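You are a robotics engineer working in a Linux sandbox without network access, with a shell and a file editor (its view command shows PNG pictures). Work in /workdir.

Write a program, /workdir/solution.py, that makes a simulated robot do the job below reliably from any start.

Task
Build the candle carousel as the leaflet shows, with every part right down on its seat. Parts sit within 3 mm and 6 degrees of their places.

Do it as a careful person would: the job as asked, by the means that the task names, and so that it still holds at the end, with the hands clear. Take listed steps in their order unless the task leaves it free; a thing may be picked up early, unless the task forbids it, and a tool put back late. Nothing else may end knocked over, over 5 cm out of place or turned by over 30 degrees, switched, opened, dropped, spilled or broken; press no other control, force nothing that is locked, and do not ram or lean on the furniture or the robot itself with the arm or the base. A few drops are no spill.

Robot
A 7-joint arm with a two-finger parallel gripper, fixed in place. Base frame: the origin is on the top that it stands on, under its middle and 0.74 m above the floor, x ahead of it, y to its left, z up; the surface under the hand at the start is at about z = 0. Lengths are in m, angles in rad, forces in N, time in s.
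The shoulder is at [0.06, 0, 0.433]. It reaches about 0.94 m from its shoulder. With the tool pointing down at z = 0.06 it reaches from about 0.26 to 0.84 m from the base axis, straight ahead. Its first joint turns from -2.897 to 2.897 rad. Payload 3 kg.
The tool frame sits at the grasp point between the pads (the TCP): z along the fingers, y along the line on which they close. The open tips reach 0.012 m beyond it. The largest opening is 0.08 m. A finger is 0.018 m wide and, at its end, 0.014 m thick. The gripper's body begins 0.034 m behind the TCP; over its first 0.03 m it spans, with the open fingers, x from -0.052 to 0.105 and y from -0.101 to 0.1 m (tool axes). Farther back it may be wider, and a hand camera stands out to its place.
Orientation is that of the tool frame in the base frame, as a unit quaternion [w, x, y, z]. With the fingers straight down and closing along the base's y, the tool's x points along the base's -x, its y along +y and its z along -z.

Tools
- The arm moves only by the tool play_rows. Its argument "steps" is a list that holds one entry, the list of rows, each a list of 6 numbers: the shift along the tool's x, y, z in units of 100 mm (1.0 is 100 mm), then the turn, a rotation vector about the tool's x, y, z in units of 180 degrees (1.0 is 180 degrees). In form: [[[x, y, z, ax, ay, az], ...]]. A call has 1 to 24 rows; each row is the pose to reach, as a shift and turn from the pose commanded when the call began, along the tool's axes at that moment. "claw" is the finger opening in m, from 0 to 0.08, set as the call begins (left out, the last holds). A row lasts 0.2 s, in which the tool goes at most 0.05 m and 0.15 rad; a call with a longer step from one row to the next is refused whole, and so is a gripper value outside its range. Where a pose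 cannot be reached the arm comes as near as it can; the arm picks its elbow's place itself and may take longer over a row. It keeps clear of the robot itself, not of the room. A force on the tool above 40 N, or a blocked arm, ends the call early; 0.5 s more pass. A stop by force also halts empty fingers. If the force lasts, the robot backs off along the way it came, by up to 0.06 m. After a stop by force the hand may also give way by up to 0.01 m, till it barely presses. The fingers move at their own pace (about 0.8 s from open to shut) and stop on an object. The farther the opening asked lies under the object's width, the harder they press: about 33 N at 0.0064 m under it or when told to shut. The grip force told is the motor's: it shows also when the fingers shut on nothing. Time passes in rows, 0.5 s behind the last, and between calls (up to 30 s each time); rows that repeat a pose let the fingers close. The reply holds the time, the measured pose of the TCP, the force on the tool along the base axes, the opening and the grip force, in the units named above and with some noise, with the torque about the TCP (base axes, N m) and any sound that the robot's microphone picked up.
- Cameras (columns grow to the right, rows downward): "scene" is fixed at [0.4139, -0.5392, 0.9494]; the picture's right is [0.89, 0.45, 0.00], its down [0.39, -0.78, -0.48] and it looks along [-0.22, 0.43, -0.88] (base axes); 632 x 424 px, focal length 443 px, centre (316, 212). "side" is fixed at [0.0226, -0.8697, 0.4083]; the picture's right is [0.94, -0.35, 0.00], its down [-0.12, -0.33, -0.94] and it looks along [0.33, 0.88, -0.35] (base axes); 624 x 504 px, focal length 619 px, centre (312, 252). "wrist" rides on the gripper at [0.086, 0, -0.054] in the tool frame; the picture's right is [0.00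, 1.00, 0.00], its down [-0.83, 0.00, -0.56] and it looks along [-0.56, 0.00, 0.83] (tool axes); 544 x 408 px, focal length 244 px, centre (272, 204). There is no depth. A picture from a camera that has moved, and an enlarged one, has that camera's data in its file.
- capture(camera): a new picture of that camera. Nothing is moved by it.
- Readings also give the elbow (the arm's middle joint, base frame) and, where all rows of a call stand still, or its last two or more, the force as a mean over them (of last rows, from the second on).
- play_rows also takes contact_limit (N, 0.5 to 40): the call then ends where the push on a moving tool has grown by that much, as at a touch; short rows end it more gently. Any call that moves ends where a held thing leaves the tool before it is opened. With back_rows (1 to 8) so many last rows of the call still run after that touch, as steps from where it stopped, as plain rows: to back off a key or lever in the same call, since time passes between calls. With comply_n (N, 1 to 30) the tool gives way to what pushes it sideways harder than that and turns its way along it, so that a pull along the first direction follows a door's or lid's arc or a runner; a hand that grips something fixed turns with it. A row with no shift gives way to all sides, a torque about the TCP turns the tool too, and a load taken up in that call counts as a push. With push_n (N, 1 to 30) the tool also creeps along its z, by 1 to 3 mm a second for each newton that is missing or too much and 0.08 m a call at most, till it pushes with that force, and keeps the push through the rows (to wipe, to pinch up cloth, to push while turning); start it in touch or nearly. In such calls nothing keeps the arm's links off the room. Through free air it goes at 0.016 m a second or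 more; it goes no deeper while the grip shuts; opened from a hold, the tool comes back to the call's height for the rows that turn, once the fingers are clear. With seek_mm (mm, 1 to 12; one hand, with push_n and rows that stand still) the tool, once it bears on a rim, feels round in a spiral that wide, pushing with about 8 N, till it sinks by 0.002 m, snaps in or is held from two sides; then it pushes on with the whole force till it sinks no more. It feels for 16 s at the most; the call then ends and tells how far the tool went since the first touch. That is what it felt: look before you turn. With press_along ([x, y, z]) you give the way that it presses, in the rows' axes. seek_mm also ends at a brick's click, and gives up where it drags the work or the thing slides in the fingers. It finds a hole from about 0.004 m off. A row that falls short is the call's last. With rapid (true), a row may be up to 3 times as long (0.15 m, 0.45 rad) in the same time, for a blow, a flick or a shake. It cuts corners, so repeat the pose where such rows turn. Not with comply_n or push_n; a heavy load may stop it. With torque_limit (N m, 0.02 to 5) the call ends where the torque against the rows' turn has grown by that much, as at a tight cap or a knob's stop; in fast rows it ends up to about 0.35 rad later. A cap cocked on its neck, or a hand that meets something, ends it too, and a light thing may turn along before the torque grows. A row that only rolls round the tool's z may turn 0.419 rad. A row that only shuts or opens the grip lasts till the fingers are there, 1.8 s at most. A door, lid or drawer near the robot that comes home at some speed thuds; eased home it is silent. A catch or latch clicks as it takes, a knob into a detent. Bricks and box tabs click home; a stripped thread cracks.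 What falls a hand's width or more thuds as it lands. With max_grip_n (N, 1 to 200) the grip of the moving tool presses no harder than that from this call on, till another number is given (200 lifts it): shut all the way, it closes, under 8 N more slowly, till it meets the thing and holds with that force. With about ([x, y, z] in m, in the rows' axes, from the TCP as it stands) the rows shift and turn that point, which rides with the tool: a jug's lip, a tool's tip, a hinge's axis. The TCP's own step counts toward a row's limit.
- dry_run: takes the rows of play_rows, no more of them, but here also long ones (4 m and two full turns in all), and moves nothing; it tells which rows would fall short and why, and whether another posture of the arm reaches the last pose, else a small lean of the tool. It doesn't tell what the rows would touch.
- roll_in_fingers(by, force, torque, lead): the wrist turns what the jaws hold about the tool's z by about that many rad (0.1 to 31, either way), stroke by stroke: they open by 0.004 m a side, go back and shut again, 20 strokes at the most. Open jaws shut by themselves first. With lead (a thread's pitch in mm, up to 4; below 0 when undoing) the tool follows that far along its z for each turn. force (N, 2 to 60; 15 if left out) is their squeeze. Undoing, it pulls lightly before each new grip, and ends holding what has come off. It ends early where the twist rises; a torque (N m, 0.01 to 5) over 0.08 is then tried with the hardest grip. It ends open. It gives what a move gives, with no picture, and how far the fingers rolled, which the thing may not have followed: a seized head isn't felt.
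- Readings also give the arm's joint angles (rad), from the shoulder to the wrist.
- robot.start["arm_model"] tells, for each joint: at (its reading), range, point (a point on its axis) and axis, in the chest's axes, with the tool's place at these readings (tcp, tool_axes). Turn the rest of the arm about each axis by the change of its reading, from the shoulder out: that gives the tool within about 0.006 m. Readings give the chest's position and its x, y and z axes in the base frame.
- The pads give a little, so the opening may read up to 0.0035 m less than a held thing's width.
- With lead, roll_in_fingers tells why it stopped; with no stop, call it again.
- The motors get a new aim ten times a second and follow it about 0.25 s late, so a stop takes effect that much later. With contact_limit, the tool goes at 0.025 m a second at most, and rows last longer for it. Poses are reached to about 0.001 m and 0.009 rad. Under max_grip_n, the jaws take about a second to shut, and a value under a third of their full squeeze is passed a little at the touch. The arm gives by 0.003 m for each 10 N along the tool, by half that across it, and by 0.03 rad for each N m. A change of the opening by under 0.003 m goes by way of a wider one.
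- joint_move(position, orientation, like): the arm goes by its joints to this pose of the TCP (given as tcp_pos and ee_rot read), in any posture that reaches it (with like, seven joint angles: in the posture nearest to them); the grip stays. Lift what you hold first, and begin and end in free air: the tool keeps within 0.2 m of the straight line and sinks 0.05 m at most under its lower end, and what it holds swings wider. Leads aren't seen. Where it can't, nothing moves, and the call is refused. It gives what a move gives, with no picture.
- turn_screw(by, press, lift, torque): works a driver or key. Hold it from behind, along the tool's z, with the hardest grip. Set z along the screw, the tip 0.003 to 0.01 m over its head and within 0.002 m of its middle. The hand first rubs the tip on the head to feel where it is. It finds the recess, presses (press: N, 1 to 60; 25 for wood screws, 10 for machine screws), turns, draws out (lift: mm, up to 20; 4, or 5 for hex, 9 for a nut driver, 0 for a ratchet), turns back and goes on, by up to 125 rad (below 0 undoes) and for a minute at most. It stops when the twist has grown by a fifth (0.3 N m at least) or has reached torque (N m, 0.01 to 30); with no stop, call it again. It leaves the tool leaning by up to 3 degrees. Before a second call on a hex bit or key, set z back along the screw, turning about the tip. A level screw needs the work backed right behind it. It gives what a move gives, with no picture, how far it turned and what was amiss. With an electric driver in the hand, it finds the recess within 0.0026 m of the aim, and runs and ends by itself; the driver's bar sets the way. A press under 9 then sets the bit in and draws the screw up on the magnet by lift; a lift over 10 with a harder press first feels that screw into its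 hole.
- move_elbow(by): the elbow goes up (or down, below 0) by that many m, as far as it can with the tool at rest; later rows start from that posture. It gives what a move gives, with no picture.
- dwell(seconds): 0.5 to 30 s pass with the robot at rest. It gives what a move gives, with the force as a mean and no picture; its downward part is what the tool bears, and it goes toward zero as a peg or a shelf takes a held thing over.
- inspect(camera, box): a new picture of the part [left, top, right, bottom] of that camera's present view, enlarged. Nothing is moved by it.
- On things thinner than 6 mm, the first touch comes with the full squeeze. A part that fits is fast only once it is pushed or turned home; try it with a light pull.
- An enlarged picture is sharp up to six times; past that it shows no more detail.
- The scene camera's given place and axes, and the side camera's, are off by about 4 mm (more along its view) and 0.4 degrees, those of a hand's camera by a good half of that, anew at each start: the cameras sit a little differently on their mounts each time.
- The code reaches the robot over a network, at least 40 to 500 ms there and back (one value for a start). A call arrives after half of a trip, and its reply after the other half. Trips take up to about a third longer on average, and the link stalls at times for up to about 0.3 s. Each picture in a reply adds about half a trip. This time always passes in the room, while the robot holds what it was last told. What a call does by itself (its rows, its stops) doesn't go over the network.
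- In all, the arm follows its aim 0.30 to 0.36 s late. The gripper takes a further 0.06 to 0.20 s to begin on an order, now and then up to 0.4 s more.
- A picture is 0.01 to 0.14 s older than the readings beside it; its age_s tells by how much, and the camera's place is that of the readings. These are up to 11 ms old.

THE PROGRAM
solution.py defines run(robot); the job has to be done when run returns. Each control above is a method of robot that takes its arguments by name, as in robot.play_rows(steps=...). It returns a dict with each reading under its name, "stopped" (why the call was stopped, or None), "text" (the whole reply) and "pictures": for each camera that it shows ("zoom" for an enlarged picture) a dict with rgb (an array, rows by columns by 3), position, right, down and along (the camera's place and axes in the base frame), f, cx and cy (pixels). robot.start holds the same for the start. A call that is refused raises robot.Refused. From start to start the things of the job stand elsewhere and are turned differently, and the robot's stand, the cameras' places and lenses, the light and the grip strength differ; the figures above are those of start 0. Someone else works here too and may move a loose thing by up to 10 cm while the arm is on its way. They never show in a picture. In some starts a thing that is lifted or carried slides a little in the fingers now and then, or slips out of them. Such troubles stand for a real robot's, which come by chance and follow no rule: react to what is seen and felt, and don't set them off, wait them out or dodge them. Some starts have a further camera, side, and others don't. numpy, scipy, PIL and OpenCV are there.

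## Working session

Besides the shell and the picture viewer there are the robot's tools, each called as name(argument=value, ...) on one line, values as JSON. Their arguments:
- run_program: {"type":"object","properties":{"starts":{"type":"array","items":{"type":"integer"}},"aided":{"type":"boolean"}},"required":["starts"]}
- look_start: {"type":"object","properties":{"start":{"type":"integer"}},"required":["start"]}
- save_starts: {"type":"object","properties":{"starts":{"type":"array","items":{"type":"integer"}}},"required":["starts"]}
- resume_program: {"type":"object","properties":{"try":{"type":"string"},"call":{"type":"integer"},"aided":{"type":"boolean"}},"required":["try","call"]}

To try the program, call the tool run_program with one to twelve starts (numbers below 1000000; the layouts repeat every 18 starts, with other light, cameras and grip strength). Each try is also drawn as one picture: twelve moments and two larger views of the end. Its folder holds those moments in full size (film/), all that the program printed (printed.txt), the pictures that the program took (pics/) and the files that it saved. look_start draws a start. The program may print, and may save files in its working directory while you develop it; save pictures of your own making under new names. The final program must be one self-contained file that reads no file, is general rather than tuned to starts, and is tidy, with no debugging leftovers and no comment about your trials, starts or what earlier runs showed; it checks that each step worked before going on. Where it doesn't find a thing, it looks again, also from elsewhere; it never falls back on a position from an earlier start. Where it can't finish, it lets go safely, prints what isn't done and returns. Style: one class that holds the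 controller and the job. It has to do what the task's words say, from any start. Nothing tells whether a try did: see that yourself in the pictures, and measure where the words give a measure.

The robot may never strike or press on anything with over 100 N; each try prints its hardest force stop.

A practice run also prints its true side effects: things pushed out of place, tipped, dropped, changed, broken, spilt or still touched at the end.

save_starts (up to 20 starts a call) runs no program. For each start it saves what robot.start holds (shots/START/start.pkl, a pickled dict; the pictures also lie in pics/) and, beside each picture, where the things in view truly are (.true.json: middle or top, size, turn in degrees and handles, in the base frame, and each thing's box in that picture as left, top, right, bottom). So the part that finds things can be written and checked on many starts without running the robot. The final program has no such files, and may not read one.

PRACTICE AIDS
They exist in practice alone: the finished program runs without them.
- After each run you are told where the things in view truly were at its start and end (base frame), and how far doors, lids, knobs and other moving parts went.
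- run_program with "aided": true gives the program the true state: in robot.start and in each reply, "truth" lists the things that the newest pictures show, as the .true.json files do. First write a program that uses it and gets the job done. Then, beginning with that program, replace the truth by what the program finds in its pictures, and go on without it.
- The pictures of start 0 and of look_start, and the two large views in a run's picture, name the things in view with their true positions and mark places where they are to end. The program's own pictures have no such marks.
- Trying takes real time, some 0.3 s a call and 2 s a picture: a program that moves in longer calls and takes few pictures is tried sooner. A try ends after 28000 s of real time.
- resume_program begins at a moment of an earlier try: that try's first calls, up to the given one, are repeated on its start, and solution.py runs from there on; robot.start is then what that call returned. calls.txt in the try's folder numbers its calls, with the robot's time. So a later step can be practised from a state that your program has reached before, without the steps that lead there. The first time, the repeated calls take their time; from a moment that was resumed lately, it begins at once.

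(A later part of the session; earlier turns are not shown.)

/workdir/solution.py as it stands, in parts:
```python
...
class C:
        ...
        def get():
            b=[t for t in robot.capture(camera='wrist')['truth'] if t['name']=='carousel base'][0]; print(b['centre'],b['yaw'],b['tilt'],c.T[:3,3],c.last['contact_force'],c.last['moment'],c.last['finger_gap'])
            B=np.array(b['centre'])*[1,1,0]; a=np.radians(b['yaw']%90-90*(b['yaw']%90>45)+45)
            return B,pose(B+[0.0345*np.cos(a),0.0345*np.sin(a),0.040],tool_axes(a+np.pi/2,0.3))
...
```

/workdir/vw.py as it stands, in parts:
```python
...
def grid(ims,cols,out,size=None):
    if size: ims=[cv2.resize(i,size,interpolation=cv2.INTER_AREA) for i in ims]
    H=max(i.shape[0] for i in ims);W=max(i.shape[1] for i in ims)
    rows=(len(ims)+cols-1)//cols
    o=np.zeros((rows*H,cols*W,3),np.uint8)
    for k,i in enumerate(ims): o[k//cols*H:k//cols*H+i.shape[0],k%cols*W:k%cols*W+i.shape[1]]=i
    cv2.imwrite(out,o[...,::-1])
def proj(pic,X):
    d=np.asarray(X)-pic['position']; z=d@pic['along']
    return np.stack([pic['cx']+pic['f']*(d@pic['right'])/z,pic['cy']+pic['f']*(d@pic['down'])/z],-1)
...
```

run_program(starts=[24,25,26,27,28,29,30,31,32,33,34,35], aided=true)

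```text
start 24: the program ran to its end; ended at 31 s after 24 calls; force stops 0; side effects: none; picture: runs/012_start24/film.png
truly, at the start (base frame, m): carousel base middle [0.272, 0.078, 0.02], turned -89.0 degrees; turntable middle [0.166, -0.143, 0.088], turned -82.0 degrees; fir tree middle [0.233, 0.503, 0.031], turned -82.0 degrees; gnome middle [0.562, 0.394, 0.032], turned 103.0 degrees; turned pillar middle [0.371, 0.427, 0.077], turned -91.0 degrees; candle cup middle [0.362, -0.078, 0.015], turned -155.0 degrees; thin candle middle [0.319, 0.429, 0.048], turned -91.0 degrees; turned pillar middle [0.37, 0.377, 0.077], turned -91.0 degrees; candle cup middle [0.103, -0.275, 0.015], turned 8.0 degrees; thin candle middle [0.318, 0.379, 0.048], turned -91.0 degrees; turned pillar middle [0.369, 0.327, 0.077], turned -91.0 degrees; candle cup middle [0.187, -0.306, 0.015], turned 11.0 degrees; thin candle middle [0.317, 0.329, 0.048], turned -91.0 degrees; turned pillar middle [0.368, 0.278, 0.077], turned -91.0 degrees; candle cup middle [0.435, 0.071, 0.015], turned -158.0 degrees; thin candle middle [0.316, 0.279, 0.048], turned -91.0 degrees
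truly, at the end (base frame, m): carousel base middle [0.272, 0.078, 0.02], turned -89.0 degrees; turntable middle [0.166, -0.143, 0.088], turned -82.0 degrees; fir tree middle [0.233, 0.503, 0.031], turned -82.0 degrees; gnome middle [0.562, 0.394, 0.032], turned 103.0 degrees; turned pillar middle [0.371, 0.427, 0.077], turned -91.0 degrees; candle cup middle [0.362, -0.078, 0.015], turned -155.0 degrees; thin candle middle [0.319, 0.429, 0.048], turned -91.0 degrees; turned pillar middle [0.37, 0.377, 0.077], turned -91.0 degrees; candle cup middle [0.103, -0.275, 0.015], turned 8.0 degrees; thin candle middle [0.318, 0.379, 0.048], turned -91.0 degrees; turned pillar middle [0.369, 0.327, 0.077], turned -91.0 degrees; candle cup middle [0.187, -0.306, 0.015], turned 11.0 degrees; thin candle middle [0.317, 0.329, 0.048], turned -91.0 degrees; turned pillar middle [0.368, 0.278, 0.077], turned -91.0 degrees; candle cup middle [0.435, 0.071, 0.015], turned -158.0 degrees; thin candle middle [0.316, 0.279, 0.048], turned -91.0 degrees

start 25: the program ran to its end; ended at 30 s after 24 calls; force stops 0; side effects: none; picture: runs/012_start25/film.png
truly, at the start (base frame, m): carousel base middle [0.275, 0.07, 0.02], turned -90.0 degrees; turntable middle [0.174, -0.154, 0.088], turned -53.0 degrees; fir tree middle [0.226, 0.59, 0.031], turned 72.0 degrees; gnome middle [0.443, 0.189, 0.032], turned -63.0 degrees; turned pillar middle [0.42, 0.411, 0.077], turned -95.0 degrees; candle cup middle [0.096, -0.335, 0.015], turned -32.0 degrees; thin candle middle [0.368, 0.415, 0.048], turned -95.0 degrees; turned pillar middle [0.416, 0.361, 0.077], turned -95.0 degrees; candle cup middle [0.218, -0.342, 0.015], turned 6.0 degrees; thin candle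 middle [0.364, 0.365, 0.048], turned -95.0 degrees; turned pillar middle [0.411, 0.311, 0.077], turned -95.0 degrees; candle cup middle [0.13, -0.458, 0.015], turned -13.0 degrees; thin candle middle [0.36, 0.316, 0.048], turned -95.0 degrees; turned pillar middle [0.407, 0.261, 0.077], turned -95.0 degrees; candle cup middle [0.389, -0.086, 0.015], turned -103.0 degrees; thin candle middle [0.355, 0.266, 0.048], turned -95.0 degrees
truly, at the end (base frame, m): carousel base middle [0.275, 0.07, 0.02], turned -90.0 degrees; turntable middle [0.174, -0.154, 0.088], turned -53.0 degrees; fir tree middle [0.226, 0.59, 0.031], turned 72.0 degrees; gnome middle [0.443, 0.189, 0.032], turned -63.0 degrees; turned pillar middle [0.42, 0.411, 0.077], turned -95.0 degrees; candle cup middle [0.096, -0.335, 0.015], turned -32.0 degrees; thin candle middle [0.368, 0.415, 0.048], turned -95.0 degrees; turned pillar middle [0.416, 0.361, 0.077], turned -95.0 degrees; candle cup middle [0.218, -0.342, 0.015], turned 6.0 degrees; thin candle middle [0.364, 0.365, 0.048], turned -95.0 degrees; turned pillar middle [0.411, 0.311, 0.077], turned -95.0 degrees; candle cup middle [0.13, -0.458, 0.015], turned -13.0 degrees; thin candle middle [0.36, 0.316, 0.048], turned -95.0 degrees; turned pillar middle [0.407, 0.261, 0.077], turned -95.0 degrees; candle cup middle [0.389, -0.086, 0.015], turned -103.0 degrees; thin candle middle [0.355, 0.266, 0.048], turned -95.0 degrees

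start 26: the program ran to its end; ended at 30 s after 24 calls; force stops 0; side effects: none; picture: runs/012_start26/film.png
truly, at the start (base frame, m): carousel base middle [0.236, 0.199, 0.02], turned -87.0 degrees; turntable middle [0.191, -0.046, 0.088], turned -100.0 degrees; fir tree middle [0.342, 0.611, 0.031], turned 62.0 degrees; gnome middle [0.154, 0.596, 0.032], turned 77.0 degrees; turned pillar middle [0.469, 0.501, 0.077], turned -91.0 degrees; candle cup middle [0.175, -0.23, 0.015], turned -155.0 degrees; thin candle middle [0.417, 0.502, 0.048], turned -91.0 degrees; turned pillar middle [0.468, 0.451, 0.077], turned -91.0 degrees; candle cup middle [0.075, -0.223, 0.015], turned 2.0 degrees; thin candle middle [0.416, 0.452, 0.048], turned -91.0 degrees; turned pillar middle [0.467, 0.401, 0.077], turned -91.0 degrees; candle cup middle [0.394, 0.043, 0.015], turned 127.0 degrees; thin candle middle [0.415, 0.402, 0.048], turned -91.0 degrees; turned pillar middle [0.466, 0.351, 0.077], turned -91.0 degrees; candle cup middle [0.396, 0.119, 0.015], turned 27.0 degrees; thin candle middle [0.414, 0.352, 0.048], turned -91.0 degrees
truly, at the end (base frame, m): carousel base middle [0.236, 0.199, 0.02], turned -87.0 degrees; turntable middle [0.191, -0.046, 0.088], turned -100.0 degrees; fir tree middle [0.342, 0.611, 0.031], turned 62.0 degrees; gnome middle [0.154, 0.596, 0.032], turned 77.0 degrees; turned pillar middle [0.469, 0.501, 0.077], turned -91.0 degrees; candle cup middle [0.175, -0.23, 0.015], turned -155.0 degrees; thin candle middle [0.417, 0.502, 0.048], turned -91.0 degrees; turned pillar middle [0.468, 0.451, 0.077], turned -91.0 degrees; candle cup middle [0.075, -0.223, 0.015], turned 2.0 degrees; thin candle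 middle [0.416, 0.452, 0.048], turned -91.0 degrees; turned pillar middle [0.467, 0.401, 0.077], turned -91.0 degrees; candle cup middle [0.394, 0.043, 0.015], turned 127.0 degrees; thin candle middle [0.415, 0.402, 0.048], turned -91.0 degrees; turned pillar middle [0.466, 0.351, 0.077], turned -91.0 degrees; candle cup middle [0.396, 0.119, 0.015], turned 27.0 degrees; thin candle middle [0.414, 0.352, 0.048], turned -91.0 degrees

start 27: the program ran to its end; ended at 31 s after 24 calls; force stops 0; side effects: none; picture: runs/012_start27/film.png
truly, at the start (base frame, m): carousel base middle [0.291, -0.002, 0.02], turned -90.0 degrees; turntable middle [0.162, -0.241, 0.088], turned -96.0 degrees; fir tree middle [0.593, 0.289, 0.031], turned -130.0 degrees; gnome middle [0.576, 0.229, 0.032], turned -114.0 degrees; turned pillar middle [0.497, 0.242, 0.077], turned -90.0 degrees; candle cup middle [-0.004, -0.349, 0.015], turned -72.0 degrees; thin candle middle [0.445, 0.242, 0.048], turned -90.0 degrees; turned pillar middle [0.497, 0.192, 0.077], turned -90.0 degrees; candle cup middle [0.184, -0.504, 0.015], turned -62.0 degrees; thin candle middle [0.445, 0.192, 0.048], turned -90.0 degrees; turned pillar middle [0.497, 0.142, 0.077], turned -90.0 degrees; candle cup middle [0.118, -0.437, 0.015], turned 34.0 degrees; thin candle middle [0.445, 0.142, 0.048], turned -90.0 degrees; turned pillar middle [0.497, 0.092, 0.077], turned -90.0 degrees; candle cup middle [0.347, -0.2, 0.015], turned -86.0 degrees; thin candle middle [0.445, 0.092, 0.048], turned -90.0 degrees
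truly, at the end (base frame, m): carousel base middle [0.291, -0.002, 0.02], turned -90.0 degrees; turntable middle [0.162, -0.241, 0.088], turned -96.0 degrees; fir tree middle [0.593, 0.289, 0.031], turned -130.0 degrees; gnome middle [0.576, 0.229, 0.032], turned -114.0 degrees; turned pillar middle [0.497, 0.242, 0.077], turned -90.0 degrees; candle cup middle [-0.004, -0.349, 0.015], turned -72.0 degrees; thin candle middle [0.445, 0.242, 0.048], turned -90.0 degrees; turned pillar middle [0.497, 0.192, 0.077], turned -90.0 degrees; candle cup middle [0.184, -0.504, 0.015], turned -62.0 degrees; thin candle middle [0.445, 0.192, 0.048], turned -90.0 degrees; turned pillar middle [0.497, 0.142, 0.077], turned -90.0 degrees; candle cup middle [0.118, -0.437, 0.015], turned 34.0 degrees; thin candle middle [0.445, 0.142, 0.048], turned -90.0 degrees; turned pillar middle [0.497, 0.092, 0.077], turned -90.0 degrees; candle cup middle [0.347, -0.2, 0.015], turned -86.0 degrees; thin candle middle [0.445, 0.092, 0.048], turned -90.0 degrees

start 28: the program ran to its end; ended at 31 s after 24 calls; force stops 0; side effects: none; picture: runs/012_start28/film.png
truly, at the start (base frame, m): carousel base middle [0.317, 0.181, 0.02], turned -94.0 degrees; turntable middle [0.257, -0.021, 0.088], turned -88.0 degrees; fir tree middle [0.149, 0.635, 0.031], turned -179.0 degrees; gnome middle [0.535, 0.456, 0.032], turned -2.0 degrees; turned pillar middle [0.432, 0.498, 0.077], turned -97.0 degrees; candle cup middle [0.179, -0.304, 0.015], turned 86.0 degrees; thin candle middle [0.38, 0.505, 0.048], turned -97.0 degrees; turned pillar middle [0.425, 0.449, 0.077], turned -97.0 degrees; candle cup middle [0.201, -0.173, 0.015], turned 27.0 degrees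; thin candle middle [0.374, 0.455, 0.048], turned -97.0 degrees; turned pillar middle [0.419, 0.399, 0.077], turned -97.0 degrees; candle cup middle [0.197, -0.235, 0.015], turned 138.0 degrees; thin candle middle [0.367, 0.406, 0.048], turned -97.0 degrees; turned pillar middle [0.413, 0.35, 0.077], turned -97.0 degrees; candle cup middle [0.497, 0.265, 0.015], turned 52.0 degrees; thin candle middle [0.361, 0.356, 0.048], turned -97.0 degrees
truly, at the end (base frame, m): carousel base middle [0.317, 0.181, 0.02], turned -94.0 degrees; turntable middle [0.257, -0.021, 0.088], turned -88.0 degrees; fir tree middle [0.149, 0.635, 0.031], turned -179.0 degrees; gnome middle [0.535, 0.456, 0.032], turned -2.0 degrees; turned pillar middle [0.432, 0.498, 0.077], turned -97.0 degrees; candle cup middle [0.179, -0.304, 0.015], turned 86.0 degrees; thin candle middle [0.38, 0.505, 0.048], turned -97.0 degrees; turned pillar middle [0.425, 0.449, 0.077], turned -97.0 degrees; candle cup middle [0.201, -0.173, 0.015], turned 27.0 degrees; thin candle middle [0.374, 0.455, 0.048], turned -97.0 degrees; turned pillar middle [0.419, 0.399, 0.077], turned -97.0 degrees; candle cup middle [0.197, -0.235, 0.015], turned 138.0 degrees; thin candle middle [0.367, 0.406, 0.048], turned -97.0 degrees; turned pillar middle [0.413, 0.35, 0.077], turned -97.0 degrees; candle cup middle [0.497, 0.265, 0.015], turned 52.0 degrees; thin candle middle [0.361, 0.356, 0.048], turned -97.0 degrees

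start 29: the program ran to its end; ended at 34 s after 24 calls; force stops 0; side effects: none; picture: runs/012_start29/film.png
truly, at the start (base frame, m): carousel base middle [0.275, 0.07, 0.02], turned -90.0 degrees; turntable middle [0.224, -0.177, 0.088], turned -87.0 degrees; fir tree middle [0.252, 0.508, 0.031], turned 109.0 degrees; gnome middle [0.15, 0.56, 0.032], turned -62.0 degrees; turned pillar middle [0.423, 0.385, 0.077], turned -93.0 degrees; candle cup middle [0.357, -0.115, 0.015], turned 71.0 degrees; thin candle middle [0.371, 0.387, 0.048], turned -93.0 degrees; turned pillar middle [0.42, 0.335, 0.077], turned -93.0 degrees; candle cup middle [0.098, -0.253, 0.015], turned -76.0 degrees; thin candle middle [0.368, 0.337, 0.048], turned -93.0 degrees; turned pillar middle [0.418, 0.285, 0.077], turned -93.0 degrees; candle cup middle [0.158, -0.377, 0.015], turned 40.0 degrees; thin candle middle [0.366, 0.287, 0.048], turned -93.0 degrees; turned pillar middle [0.416, 0.235, 0.077], turned -93.0 degrees; candle cup middle [0.423, 0.001, 0.015], turned -89.0 degrees; thin candle middle [0.364, 0.238, 0.048], turned -93.0 degrees
truly, at the end (base frame, m): carousel base middle [0.275, 0.07, 0.02], turned -90.0 degrees; turntable middle [0.224, -0.177, 0.088], turned -87.0 degrees; fir tree middle [0.252, 0.508, 0.031], turned 109.0 degrees; gnome middle [0.15, 0.56, 0.032], turned -62.0 degrees; turned pillar middle [0.423, 0.385, 0.077], turned -93.0 degrees; candle cup middle [0.357, -0.115, 0.015], turned 71.0 degrees; thin candle middle [0.371, 0.387, 0.048], turned -93.0 degrees; turned pillar middle [0.42, 0.335, 0.077], turned -93.0 degrees; candle cup middle [0.098, -0.253, 0.015], turned -76.0 degrees; thin candle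 middle [0.368, 0.337, 0.048], turned -93.0 degrees; turned pillar middle [0.418, 0.285, 0.077], turned -93.0 degrees; candle cup middle [0.158, -0.377, 0.015], turned 40.0 degrees; thin candle middle [0.366, 0.287, 0.048], turned -93.0 degrees; turned pillar middle [0.416, 0.235, 0.077], turned -93.0 degrees; candle cup middle [0.423, 0.001, 0.015], turned -89.0 degrees; thin candle middle [0.364, 0.238, 0.048], turned -93.0 degrees

start 30: the program ran to its end; ended at 27 s after 24 calls; force stops 0; side effects: none; picture: runs/012_start30/film.png
truly, at the start (base frame, m): carousel base middle [0.254, 0.084, 0.02], turned -86.0 degrees; turntable middle [0.193, -0.15, 0.088], turned -67.0 degrees; fir tree middle [0.458, 0.465, 0.031], turned -89.0 degrees; gnome middle [0.21, 0.55, 0.032], turned 158.0 degrees; turned pillar middle [0.381, 0.44, 0.077], turned -83.0 degrees; candle cup middle [0.193, -0.284, 0.015], turned -163.0 degrees; thin candle middle [0.33, 0.434, 0.048], turned -83.0 degrees; turned pillar middle [0.387, 0.39, 0.077], turned -83.0 degrees; candle cup middle [0.098, -0.324, 0.015], turned 63.0 degrees; thin candle middle [0.335, 0.384, 0.048], turned -83.0 degrees; turned pillar middle [0.393, 0.341, 0.077], turned -83.0 degrees; candle cup middle [0.177, -0.38, 0.015], turned 30.0 degrees; thin candle middle [0.341, 0.334, 0.048], turned -83.0 degrees; turned pillar middle [0.399, 0.291, 0.077], turned -83.0 degrees; candle cup middle [0.413, 0.053, 0.015], turned -39.0 degrees; thin candle middle [0.347, 0.285, 0.048], turned -83.0 degrees
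truly, at the end (base frame, m): carousel base middle [0.254, 0.084, 0.02], turned -86.0 degrees; turntable middle [0.193, -0.15, 0.088], turned -67.0 degrees; fir tree middle [0.458, 0.465, 0.031], turned -89.0 degrees; gnome middle [0.21, 0.55, 0.032], turned 158.0 degrees; turned pillar middle [0.381, 0.44, 0.077], turned -83.0 degrees; candle cup middle [0.193, -0.284, 0.015], turned -163.0 degrees; thin candle middle [0.33, 0.434, 0.048], turned -83.0 degrees; turned pillar middle [0.387, 0.39, 0.077], turned -83.0 degrees; candle cup middle [0.098, -0.324, 0.015], turned 63.0 degrees; thin candle middle [0.335, 0.384, 0.048], turned -83.0 degrees; turned pillar middle [0.393, 0.341, 0.077], turned -83.0 degrees; candle cup middle [0.177, -0.38, 0.015], turned 30.0 degrees; thin candle middle [0.341, 0.334, 0.048], turned -83.0 degrees; turned pillar middle [0.399, 0.291, 0.077], turned -83.0 degrees; candle cup middle [0.413, 0.053, 0.015], turned -39.0 degrees; thin candle middle [0.347, 0.285, 0.048], turned -83.0 degrees

start 31: the program ran to its end; ended at 29 s after 24 calls; force stops 0; side effects: none; picture: runs/012_start31/film.png
truly, at the start (base frame, m): carousel base middle [0.242, 0.281, 0.02], turned -87.0 degrees; turntable middle [0.205, 0.045, 0.088], turned -84.0 degrees; fir tree middle [0.526, 0.361, 0.031], turned -152.0 degrees; gnome middle [0.227, 0.705, 0.032], turned 5.0 degrees; turned pillar middle [0.356, 0.62, 0.077], turned -79.0 degrees; candle cup middle [0.418, 0.136, 0.015], turned -93.0 degrees; thin candle middle [0.305, 0.61, 0.048], turned -79.0 degrees; turned pillar middle [0.365, 0.571, 0.077], turned -79.0 degrees; candle cup middle [0.309, -0.206, 0.015], turned 76.0 degrees; thin candle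 middle [0.314, 0.561, 0.048], turned -79.0 degrees; turned pillar middle [0.375, 0.522, 0.077], turned -79.0 degrees; candle cup middle [0.245, -0.261, 0.015], turned -116.0 degrees; thin candle middle [0.324, 0.512, 0.048], turned -79.0 degrees; turned pillar middle [0.384, 0.473, 0.077], turned -79.0 degrees; candle cup middle [0.417, 0.274, 0.015], turned -159.0 degrees; thin candle middle [0.333, 0.463, 0.048], turned -79.0 degrees
truly, at the end (base frame, m): carousel base middle [0.242, 0.281, 0.02], turned -87.0 degrees; turntable middle [0.205, 0.045, 0.088], turned -84.0 degrees; fir tree middle [0.526, 0.361, 0.031], turned -152.0 degrees; gnome middle [0.227, 0.705, 0.032], turned 5.0 degrees; turned pillar middle [0.356, 0.62, 0.077], turned -79.0 degrees; candle cup middle [0.418, 0.136, 0.015], turned -93.0 degrees; thin candle middle [0.305, 0.61, 0.048], turned -79.0 degrees; turned pillar middle [0.365, 0.571, 0.077], turned -79.0 degrees; candle cup middle [0.309, -0.206, 0.015], turned 76.0 degrees; thin candle middle [0.314, 0.561, 0.048], turned -79.0 degrees; turned pillar middle [0.375, 0.522, 0.077], turned -79.0 degrees; candle cup middle [0.245, -0.261, 0.015], turned -116.0 degrees; thin candle middle [0.324, 0.512, 0.048], turned -79.0 degrees; turned pillar middle [0.384, 0.473, 0.077], turned -79.0 degrees; candle cup middle [0.417, 0.274, 0.015], turned -159.0 degrees; thin candle middle [0.333, 0.463, 0.048], turned -79.0 degrees

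start 32: the program ran to its end; ended at 34 s after 24 calls; force stops 0; side effects: none; picture: runs/012_start32/film.png
truly, at the start (base frame, m): carousel base middle [0.256, 0.084, 0.02], turned -93.0 degrees; turntable middle [0.189, -0.154, 0.088], turned -71.0 degrees; fir tree middle [0.397, 0.546, 0.031], turned 103.0 degrees; gnome middle [0.169, 0.451, 0.032], turned -10.0 degrees; turned pillar middle [0.4, 0.452, 0.077], turned -85.0 degrees; candle cup middle [0.199, -0.346, 0.015], turned 72.0 degrees; thin candle middle [0.349, 0.448, 0.048], turned -85.0 degrees; turned pillar middle [0.405, 0.402, 0.077], turned -85.0 degrees; candle cup middle [0.373, -0.089, 0.015], turned -111.0 degrees; thin candle middle [0.353, 0.398, 0.048], turned -85.0 degrees; turned pillar middle [0.409, 0.352, 0.077], turned -85.0 degrees; candle cup middle [0.402, -0.397, 0.015], turned 87.0 degrees; thin candle middle [0.357, 0.348, 0.048], turned -85.0 degrees; turned pillar middle [0.413, 0.302, 0.077], turned -85.0 degrees; candle cup middle [-0.014, -0.236, 0.015], turned 95.0 degrees; thin candle middle [0.361, 0.298, 0.048], turned -85.0 degrees
truly, at the end (base frame, m): carousel base middle [0.256, 0.084, 0.02], turned -93.0 degrees; turntable middle [0.189, -0.154, 0.088], turned -71.0 degrees; fir tree middle [0.397, 0.546, 0.031], turned 103.0 degrees; gnome middle [0.169, 0.451, 0.032], turned -10.0 degrees; turned pillar middle [0.4, 0.452, 0.077], turned -85.0 degrees; candle cup middle [0.199, -0.346, 0.015], turned 72.0 degrees; thin candle middle [0.349, 0.448, 0.048], turned -85.0 degrees; turned pillar middle [0.405, 0.402, 0.077], turned -85.0 degrees; candle cup middle [0.373, -0.089, 0.015], turned -111.0 degrees; thin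 candle middle [0.353, 0.398, 0.048], turned -85.0 degrees; turned pillar middle [0.409, 0.352, 0.077], turned -85.0 degrees; candle cup middle [0.402, -0.397, 0.015], turned 87.0 degrees; thin candle middle [0.357, 0.348, 0.048], turned -85.0 degrees; turned pillar middle [0.413, 0.302, 0.077], turned -85.0 degrees; candle cup middle [-0.014, -0.236, 0.015], turned 95.0 degrees; thin candle middle [0.361, 0.298, 0.048], turned -85.0 degrees

start 33: the program ran to its end; ended at 32 s after 24 calls; force stops 0; side effects: none; picture: runs/012_start33/film.png
truly, at the start (base frame, m): carousel base middle [0.253, 0.077, 0.02], turned -90.0 degrees; turntable middle [0.175, -0.117, 0.088], turned -70.0 degrees; fir tree middle [0.233, 0.539, 0.031], turned 125.0 degrees; gnome middle [0.245, 0.439, 0.032], turned 158.0 degrees; turned pillar middle [0.439, 0.416, 0.077], turned -96.0 degrees; candle cup middle [0.287, -0.449, 0.015], turned -157.0 degrees; thin candle middle [0.387, 0.422, 0.048], turned -96.0 degrees; turned pillar middle [0.433, 0.367, 0.077], turned -96.0 degrees; candle cup middle [0.182, -0.328, 0.015], turned 155.0 degrees; thin candle middle [0.382, 0.372, 0.048], turned -96.0 degrees; turned pillar middle [0.428, 0.317, 0.077], turned -96.0 degrees; candle cup middle [0.369, -0.084, 0.015], turned 154.0 degrees; thin candle middle [0.376, 0.322, 0.048], turned -96.0 degrees; turned pillar middle [0.423, 0.267, 0.077], turned -96.0 degrees; candle cup middle [0.441, 0.11, 0.015], turned -15.0 degrees; thin candle middle [0.371, 0.273, 0.048], turned -96.0 degrees
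truly, at the end (base frame, m): carousel base middle [0.253, 0.077, 0.02], turned -90.0 degrees; turntable middle [0.175, -0.117, 0.088], turned -70.0 degrees; fir tree middle [0.233, 0.539, 0.031], turned 125.0 degrees; gnome middle [0.245, 0.439, 0.032], turned 158.0 degrees; turned pillar middle [0.439, 0.416, 0.077], turned -96.0 degrees; candle cup middle [0.287, -0.449, 0.015], turned -157.0 degrees; thin candle middle [0.387, 0.422, 0.048], turned -96.0 degrees; turned pillar middle [0.433, 0.367, 0.077], turned -96.0 degrees; candle cup middle [0.182, -0.328, 0.015], turned 155.0 degrees; thin candle middle [0.382, 0.372, 0.048], turned -96.0 degrees; turned pillar middle [0.428, 0.317, 0.077], turned -96.0 degrees; candle cup middle [0.369, -0.084, 0.015], turned 154.0 degrees; thin candle middle [0.376, 0.322, 0.048], turned -96.0 degrees; turned pillar middle [0.423, 0.267, 0.077], turned -96.0 degrees; candle cup middle [0.441, 0.11, 0.015], turned -15.0 degrees; thin candle middle [0.371, 0.273, 0.048], turned -96.0 degrees

start 34: the program ran to its end; ended at 38 s after 24 calls; force stops 0; side effects: none; picture: runs/012_start34/film.png
truly, at the start (base frame, m): carousel base middle [0.282, 0.186, 0.02], turned -85.0 degrees; turntable middle [0.219, -0.046, 0.088], turned -75.0 degrees; fir tree middle [0.008, 0.531, 0.031], turned 31.0 degrees; gnome middle [0.158, 0.682, 0.032], turned 56.0 degrees; turned pillar middle [0.462, 0.503, 0.077], turned -109.0 degrees; candle cup middle [0.119, -0.266, 0.015], turned -169.0 degrees; thin candle middle [0.413, 0.52, 0.048], turned -109.0 degrees; turned pillar middle [0.446, 0.456, 0.077], turned -109.0 degrees; candle cup middle [0.311, -0.329, 0.015], turned -84.0 degrees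; thin candle middle [0.397, 0.473, 0.048], turned -109.0 degrees; turned pillar middle [0.43, 0.408, 0.077], turned -109.0 degrees; candle cup middle [0.188, -0.168, 0.015], turned -21.0 degrees; thin candle middle [0.381, 0.425, 0.048], turned -109.0 degrees; turned pillar middle [0.414, 0.361, 0.077], turned -109.0 degrees; candle cup middle [0.402, 0.008, 0.015], turned 176.0 degrees; thin candle middle [0.364, 0.378, 0.048], turned -109.0 degrees
truly, at the end (base frame, m): carousel base middle [0.282, 0.186, 0.02], turned -85.0 degrees; turntable middle [0.219, -0.046, 0.088], turned -75.0 degrees; fir tree middle [0.008, 0.531, 0.031], turned 31.0 degrees; gnome middle [0.158, 0.682, 0.032], turned 56.0 degrees; turned pillar middle [0.462, 0.503, 0.077], turned -109.0 degrees; candle cup middle [0.119, -0.266, 0.015], turned -169.0 degrees; thin candle middle [0.413, 0.52, 0.048], turned -109.0 degrees; turned pillar middle [0.446, 0.456, 0.077], turned -109.0 degrees; candle cup middle [0.311, -0.329, 0.015], turned -84.0 degrees; thin candle middle [0.397, 0.473, 0.048], turned -109.0 degrees; turned pillar middle [0.43, 0.408, 0.077], turned -109.0 degrees; candle cup middle [0.188, -0.168, 0.015], turned -21.0 degrees; thin candle middle [0.381, 0.425, 0.048], turned -109.0 degrees; turned pillar middle [0.414, 0.361, 0.077], turned -109.0 degrees; candle cup middle [0.402, 0.008, 0.015], turned 176.0 degrees; thin candle middle [0.364, 0.378, 0.048], turned -109.0 degrees

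start 35: the program ran to its end; ended at 29 s after 24 calls; force stops 0; side effects: none; picture: runs/012_start35/film.png
truly, at the start (base frame, m): carousel base middle [0.259, 0.393, 0.02], turned -94.0 degrees; turntable middle [0.186, 0.164, 0.088], turned -89.0 degrees; fir tree middle [0.235, 0.782, 0.031], turned -51.0 degrees; gnome middle [0.436, 0.669, 0.032], turned 77.0 degrees; turned pillar middle [0.37, 0.734, 0.077], turned -95.0 degrees; candle cup middle [0.245, -0.149, 0.015], turned -131.0 degrees; thin candle middle [0.318, 0.738, 0.048], turned -95.0 degrees; turned pillar middle [0.366, 0.684, 0.077], turned -95.0 degrees; candle cup middle [0.34, -0.112, 0.015], turned 15.0 degrees; thin candle middle [0.314, 0.688, 0.048], turned -95.0 degrees; turned pillar middle [0.362, 0.634, 0.077], turned -95.0 degrees; candle cup middle [0.218, 0.059, 0.015], turned -16.0 degrees; thin candle middle [0.31, 0.638, 0.048], turned -95.0 degrees; turned pillar middle [0.358, 0.584, 0.077], turned -95.0 degrees; candle cup middle [0.466, 0.414, 0.015], turned 64.0 degrees; thin candle middle [0.306, 0.588, 0.048], turned -95.0 degrees
truly, at the end (base frame, m): carousel base middle [0.259, 0.393, 0.02], turned -94.0 degrees; turntable middle [0.186, 0.164, 0.088], turned -89.0 degrees; fir tree middle [0.235, 0.782, 0.031], turned -51.0 degrees; gnome middle [0.436, 0.669, 0.032], turned 77.0 degrees; turned pillar middle [0.37, 0.734, 0.077], turned -95.0 degrees; candle cup middle [0.245, -0.149, 0.015], turned -131.0 degrees; thin candle middle [0.318, 0.738, 0.048], turned -95.0 degrees; turned pillar middle [0.366, 0.684, 0.077], turned -95.0 degrees; candle cup middle [0.34, -0.112, 0.015], turned 15.0 degrees; thin candle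 middle [0.314, 0.688, 0.048], turned -95.0 degrees; turned pillar middle [0.362, 0.634, 0.077], turned -95.0 degrees; candle cup middle [0.218, 0.059, 0.015], turned -16.0 degrees; thin candle middle [0.31, 0.638, 0.048], turned -95.0 degrees; turned pillar middle [0.358, 0.584, 0.077], turned -95.0 degrees; candle cup middle [0.466, 0.414, 0.015], turned 64.0 degrees; thin candle middle [0.306, 0.588, 0.048], turned -95.0 degrees
```

```bash
cd /workdir && cat > data.py <<'E'
import pickle,numpy as np
RUNS={s%18:f'008_start{s}' for s in range(18,24)}; RUNS.update({s%18:f'012_start{s}' for s in range(24,36)})
def survey(i):
    pics=[];truth={}
    for k in range(11):
        o=pickle.load(open(f'runs/{RUNS[i]}/s{k}.pkl','rb')); pics.append(o['pictures']['wrist'])
        for t in o['truth']: truth[(t['name'],round(t['centre'][0],2),round(t['centre'][1],2))]=t
    return pics,list(truth.values())
E
cat > t.py <<'E'
from vw import *; from data import *
PR={'carousel base':[('walnut',[(.04*np.cos(a),.04*np.sin(a),.024) for a in range(6)]+[(.08*np.cos(a+.4),.08*np.sin(a+.4),.024) for a in np.arange(8)*np.pi/4])],
'turntable':[('white',[(.04*np.cos(a),.04*np.sin(a),.019) for a in range(6)]),('beech',[(0,0,.04),(0,0,.07)])],
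'fir tree':[('green',[(0,0,z) for z in(.008,.018,.033)])],'gnome':[('blue',[(0,0,.01),(0,0,.02)]),('hat',[(0,0,.051)])],
'turned pillar':[('pillar',[(0,0,z) for z in(.03,.06,.1)]),('rack',[(0.025,-.013,.012)])],'thin candle':[('candle',[(0,0,z) for z in(.04,.06)])],
'candle cup':[('brass',[(.009*np.cos(a),.009*np.sin(a),.016) for a in range(6)])]}
COL=dict(walnut=(120,60,30),white=(255,255,255),beech=(255,200,140),green=(0,200,0),blue=(60,60,255),hat=(255,0,0),pillar=(200,160,200),rack=(255,120,0),candle=(255,0,120),brass=(255,255,0),table=(0,255,255))
im=np.zeros((700,1400,3),np.uint8); D={}
def feat(c):
    L=np.log(c+8.); return np.stack([L[...,0]-L[...,1],L[...,2]-L[...,1],L.max(-1)],-1)
for i in range(18):
    pics,tr=survey(i); ts=[]
    for p in pics:
        F=feat(cv2.GaussianBlur(p['rgb'].astype(np.float32),(0,0),0.8)); f=F[:250:4,::4].reshape(-1,3); f=f[(f[:,0]<-0.03)&(f[:,1]<-0.05)&(f[:,0]>-0.3)]; ts.append(np.median(f,0)); p['F']=F; p['t']=f
    t=np.median(ts,0); print(i,t.round(3),np.std(ts,0).round(3),end=' | ')
    for p in pics:
        D.setdefault('table',[]).extend(p['t'][::300]-t)
        for th in tr:
            for c,pts in PR.get(th['name'],[]):
                a=np.radians(th['yaw']); R=np.array([[np.cos(a),-np.sin(a),0],[np.sin(a),np.cos(a),0],[0,0,1]])
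                X=np.array(pts)@R.T+[*th['centre'][:2],0]
                if ((X-p['position'])@p['along']).min()<0.1: continue
                for u,v in proj(p,X):
                    if 2<u<540 and 2<v<260: D.setdefault(c,[]).append(p['F'][int(v),int(u)]-t)
print()
for c,f in D.items():
    f=np.array(f); print(c,len(f),np.percentile(f,[10,50,90],axis=0).T.round(2).tolist())
    for a,b,l in f:
        cv2.circle(im,(int(300+a*220),int(280-b*220)),1,COL[c],-1); cv2.circle(im,(int(1000+a*220),int(200-l*220)),1,COL[c],-1)
grid([im],1,'v/a.png')
E
python t.py | sed 's/\(\.[0-9][0-9][0-9]\)[0-9]*/\1/g'
```

```text
0 [-0.061 -0.232  5.02 ] [0.002 0.007 0.067] | 1 [-0.091 -0.21   4.928] [0.003 0.012 0.096] | 2 [-0.084 -0.212  5.135] [0.002 0.007 0.067] | 3 [-0.097 -0.247  4.999] [0.002 0.007 0.071] | 4 [-0.091 -0.22   4.961] [0.002 0.006 0.07 ] | 5 [-0.083 -0.231  4.981] [0.002 0.01  0.094] | 6 [-0.095 -0.214  4.965] [0.002 0.008 0.085] | 7 [-0.059 -0.252  4.921] [0.002 0.006 0.09 ] | 8 [-0.071 -0.233  4.844] [0.002 0.004 0.073] | 9 [-0.123 -0.166  4.845] [0.003 0.011 0.109] | 10 [-0.094 -0.233  4.82 ] [0.002 0.005 0.057] | 11 [-0.083 -0.192  4.841] [0.002 0.006 0.056] | 12 [-0.116 -0.208  4.896] [0.002 0.007 0.085] | 13 [-0.123 -0.19   4.909] [0.005 0.007 0.078] | 14 [-0.121 -0.216  4.877] [0.002 0.007 0.075] | 15 [-0.101 -0.216  4.89 ] [0.001 0.007 0.061] | 16 [-0.09  -0.236  4.965] [0.003 0.006 0.075] | 17 [-0.107 -0.192  4.937] [0.001 0.007 0.082] | 
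table 3161 [[-0.01, 0.0, 0.03], [-0.03, 0.0, 0.04], [-0.41, -0.01, 0.21]]
walnut 1262 [[0.27, 0.38, 0.42], [-0.18, -0.09, 0.04], [-0.99, -0.61, -0.34]]
green 201 [[-0.71, -0.64, -0.52], [-0.49, -0.44, -0.37], [-0.7, -0.48, -0.33]]
blue 150 [[-0.3, -0.2, 0.66], [0.03, 0.68, 0.75], [-0.66, -0.41, -0.23]]
hat 68 [[0.92, 1.07, 1.16], [-0.15, -0.08, -0.02], [-0.35, -0.18, 0.01]]
pillar 1120 [[0.28, 0.31, 0.33], [-0.31, -0.26, -0.24], [-0.36, -0.13, 0.05]]
rack 439 [[0.23, 0.39, 0.44], [-0.38, -0.31, -0.12], [-0.65, -0.28, -0.1]]
candle 797 [[0.91, 1.14, 1.26], [-0.2, -0.09, -0.0], [-0.53, -0.32, -0.14]]
brass 2333 [[0.28, 0.34, 0.44], [-1.15, -0.83, -0.55], [-0.84, -0.43, 0.06]]
white 468 [[0.09, 0.1, 0.12], [0.03, 0.06, 0.1], [-0.23, 0.07, 0.38]]
beech 142 [[0.23, 0.26, 0.28], [-0.27, -0.2, -0.14], [-0.43, -0.23, 0.08]]
```

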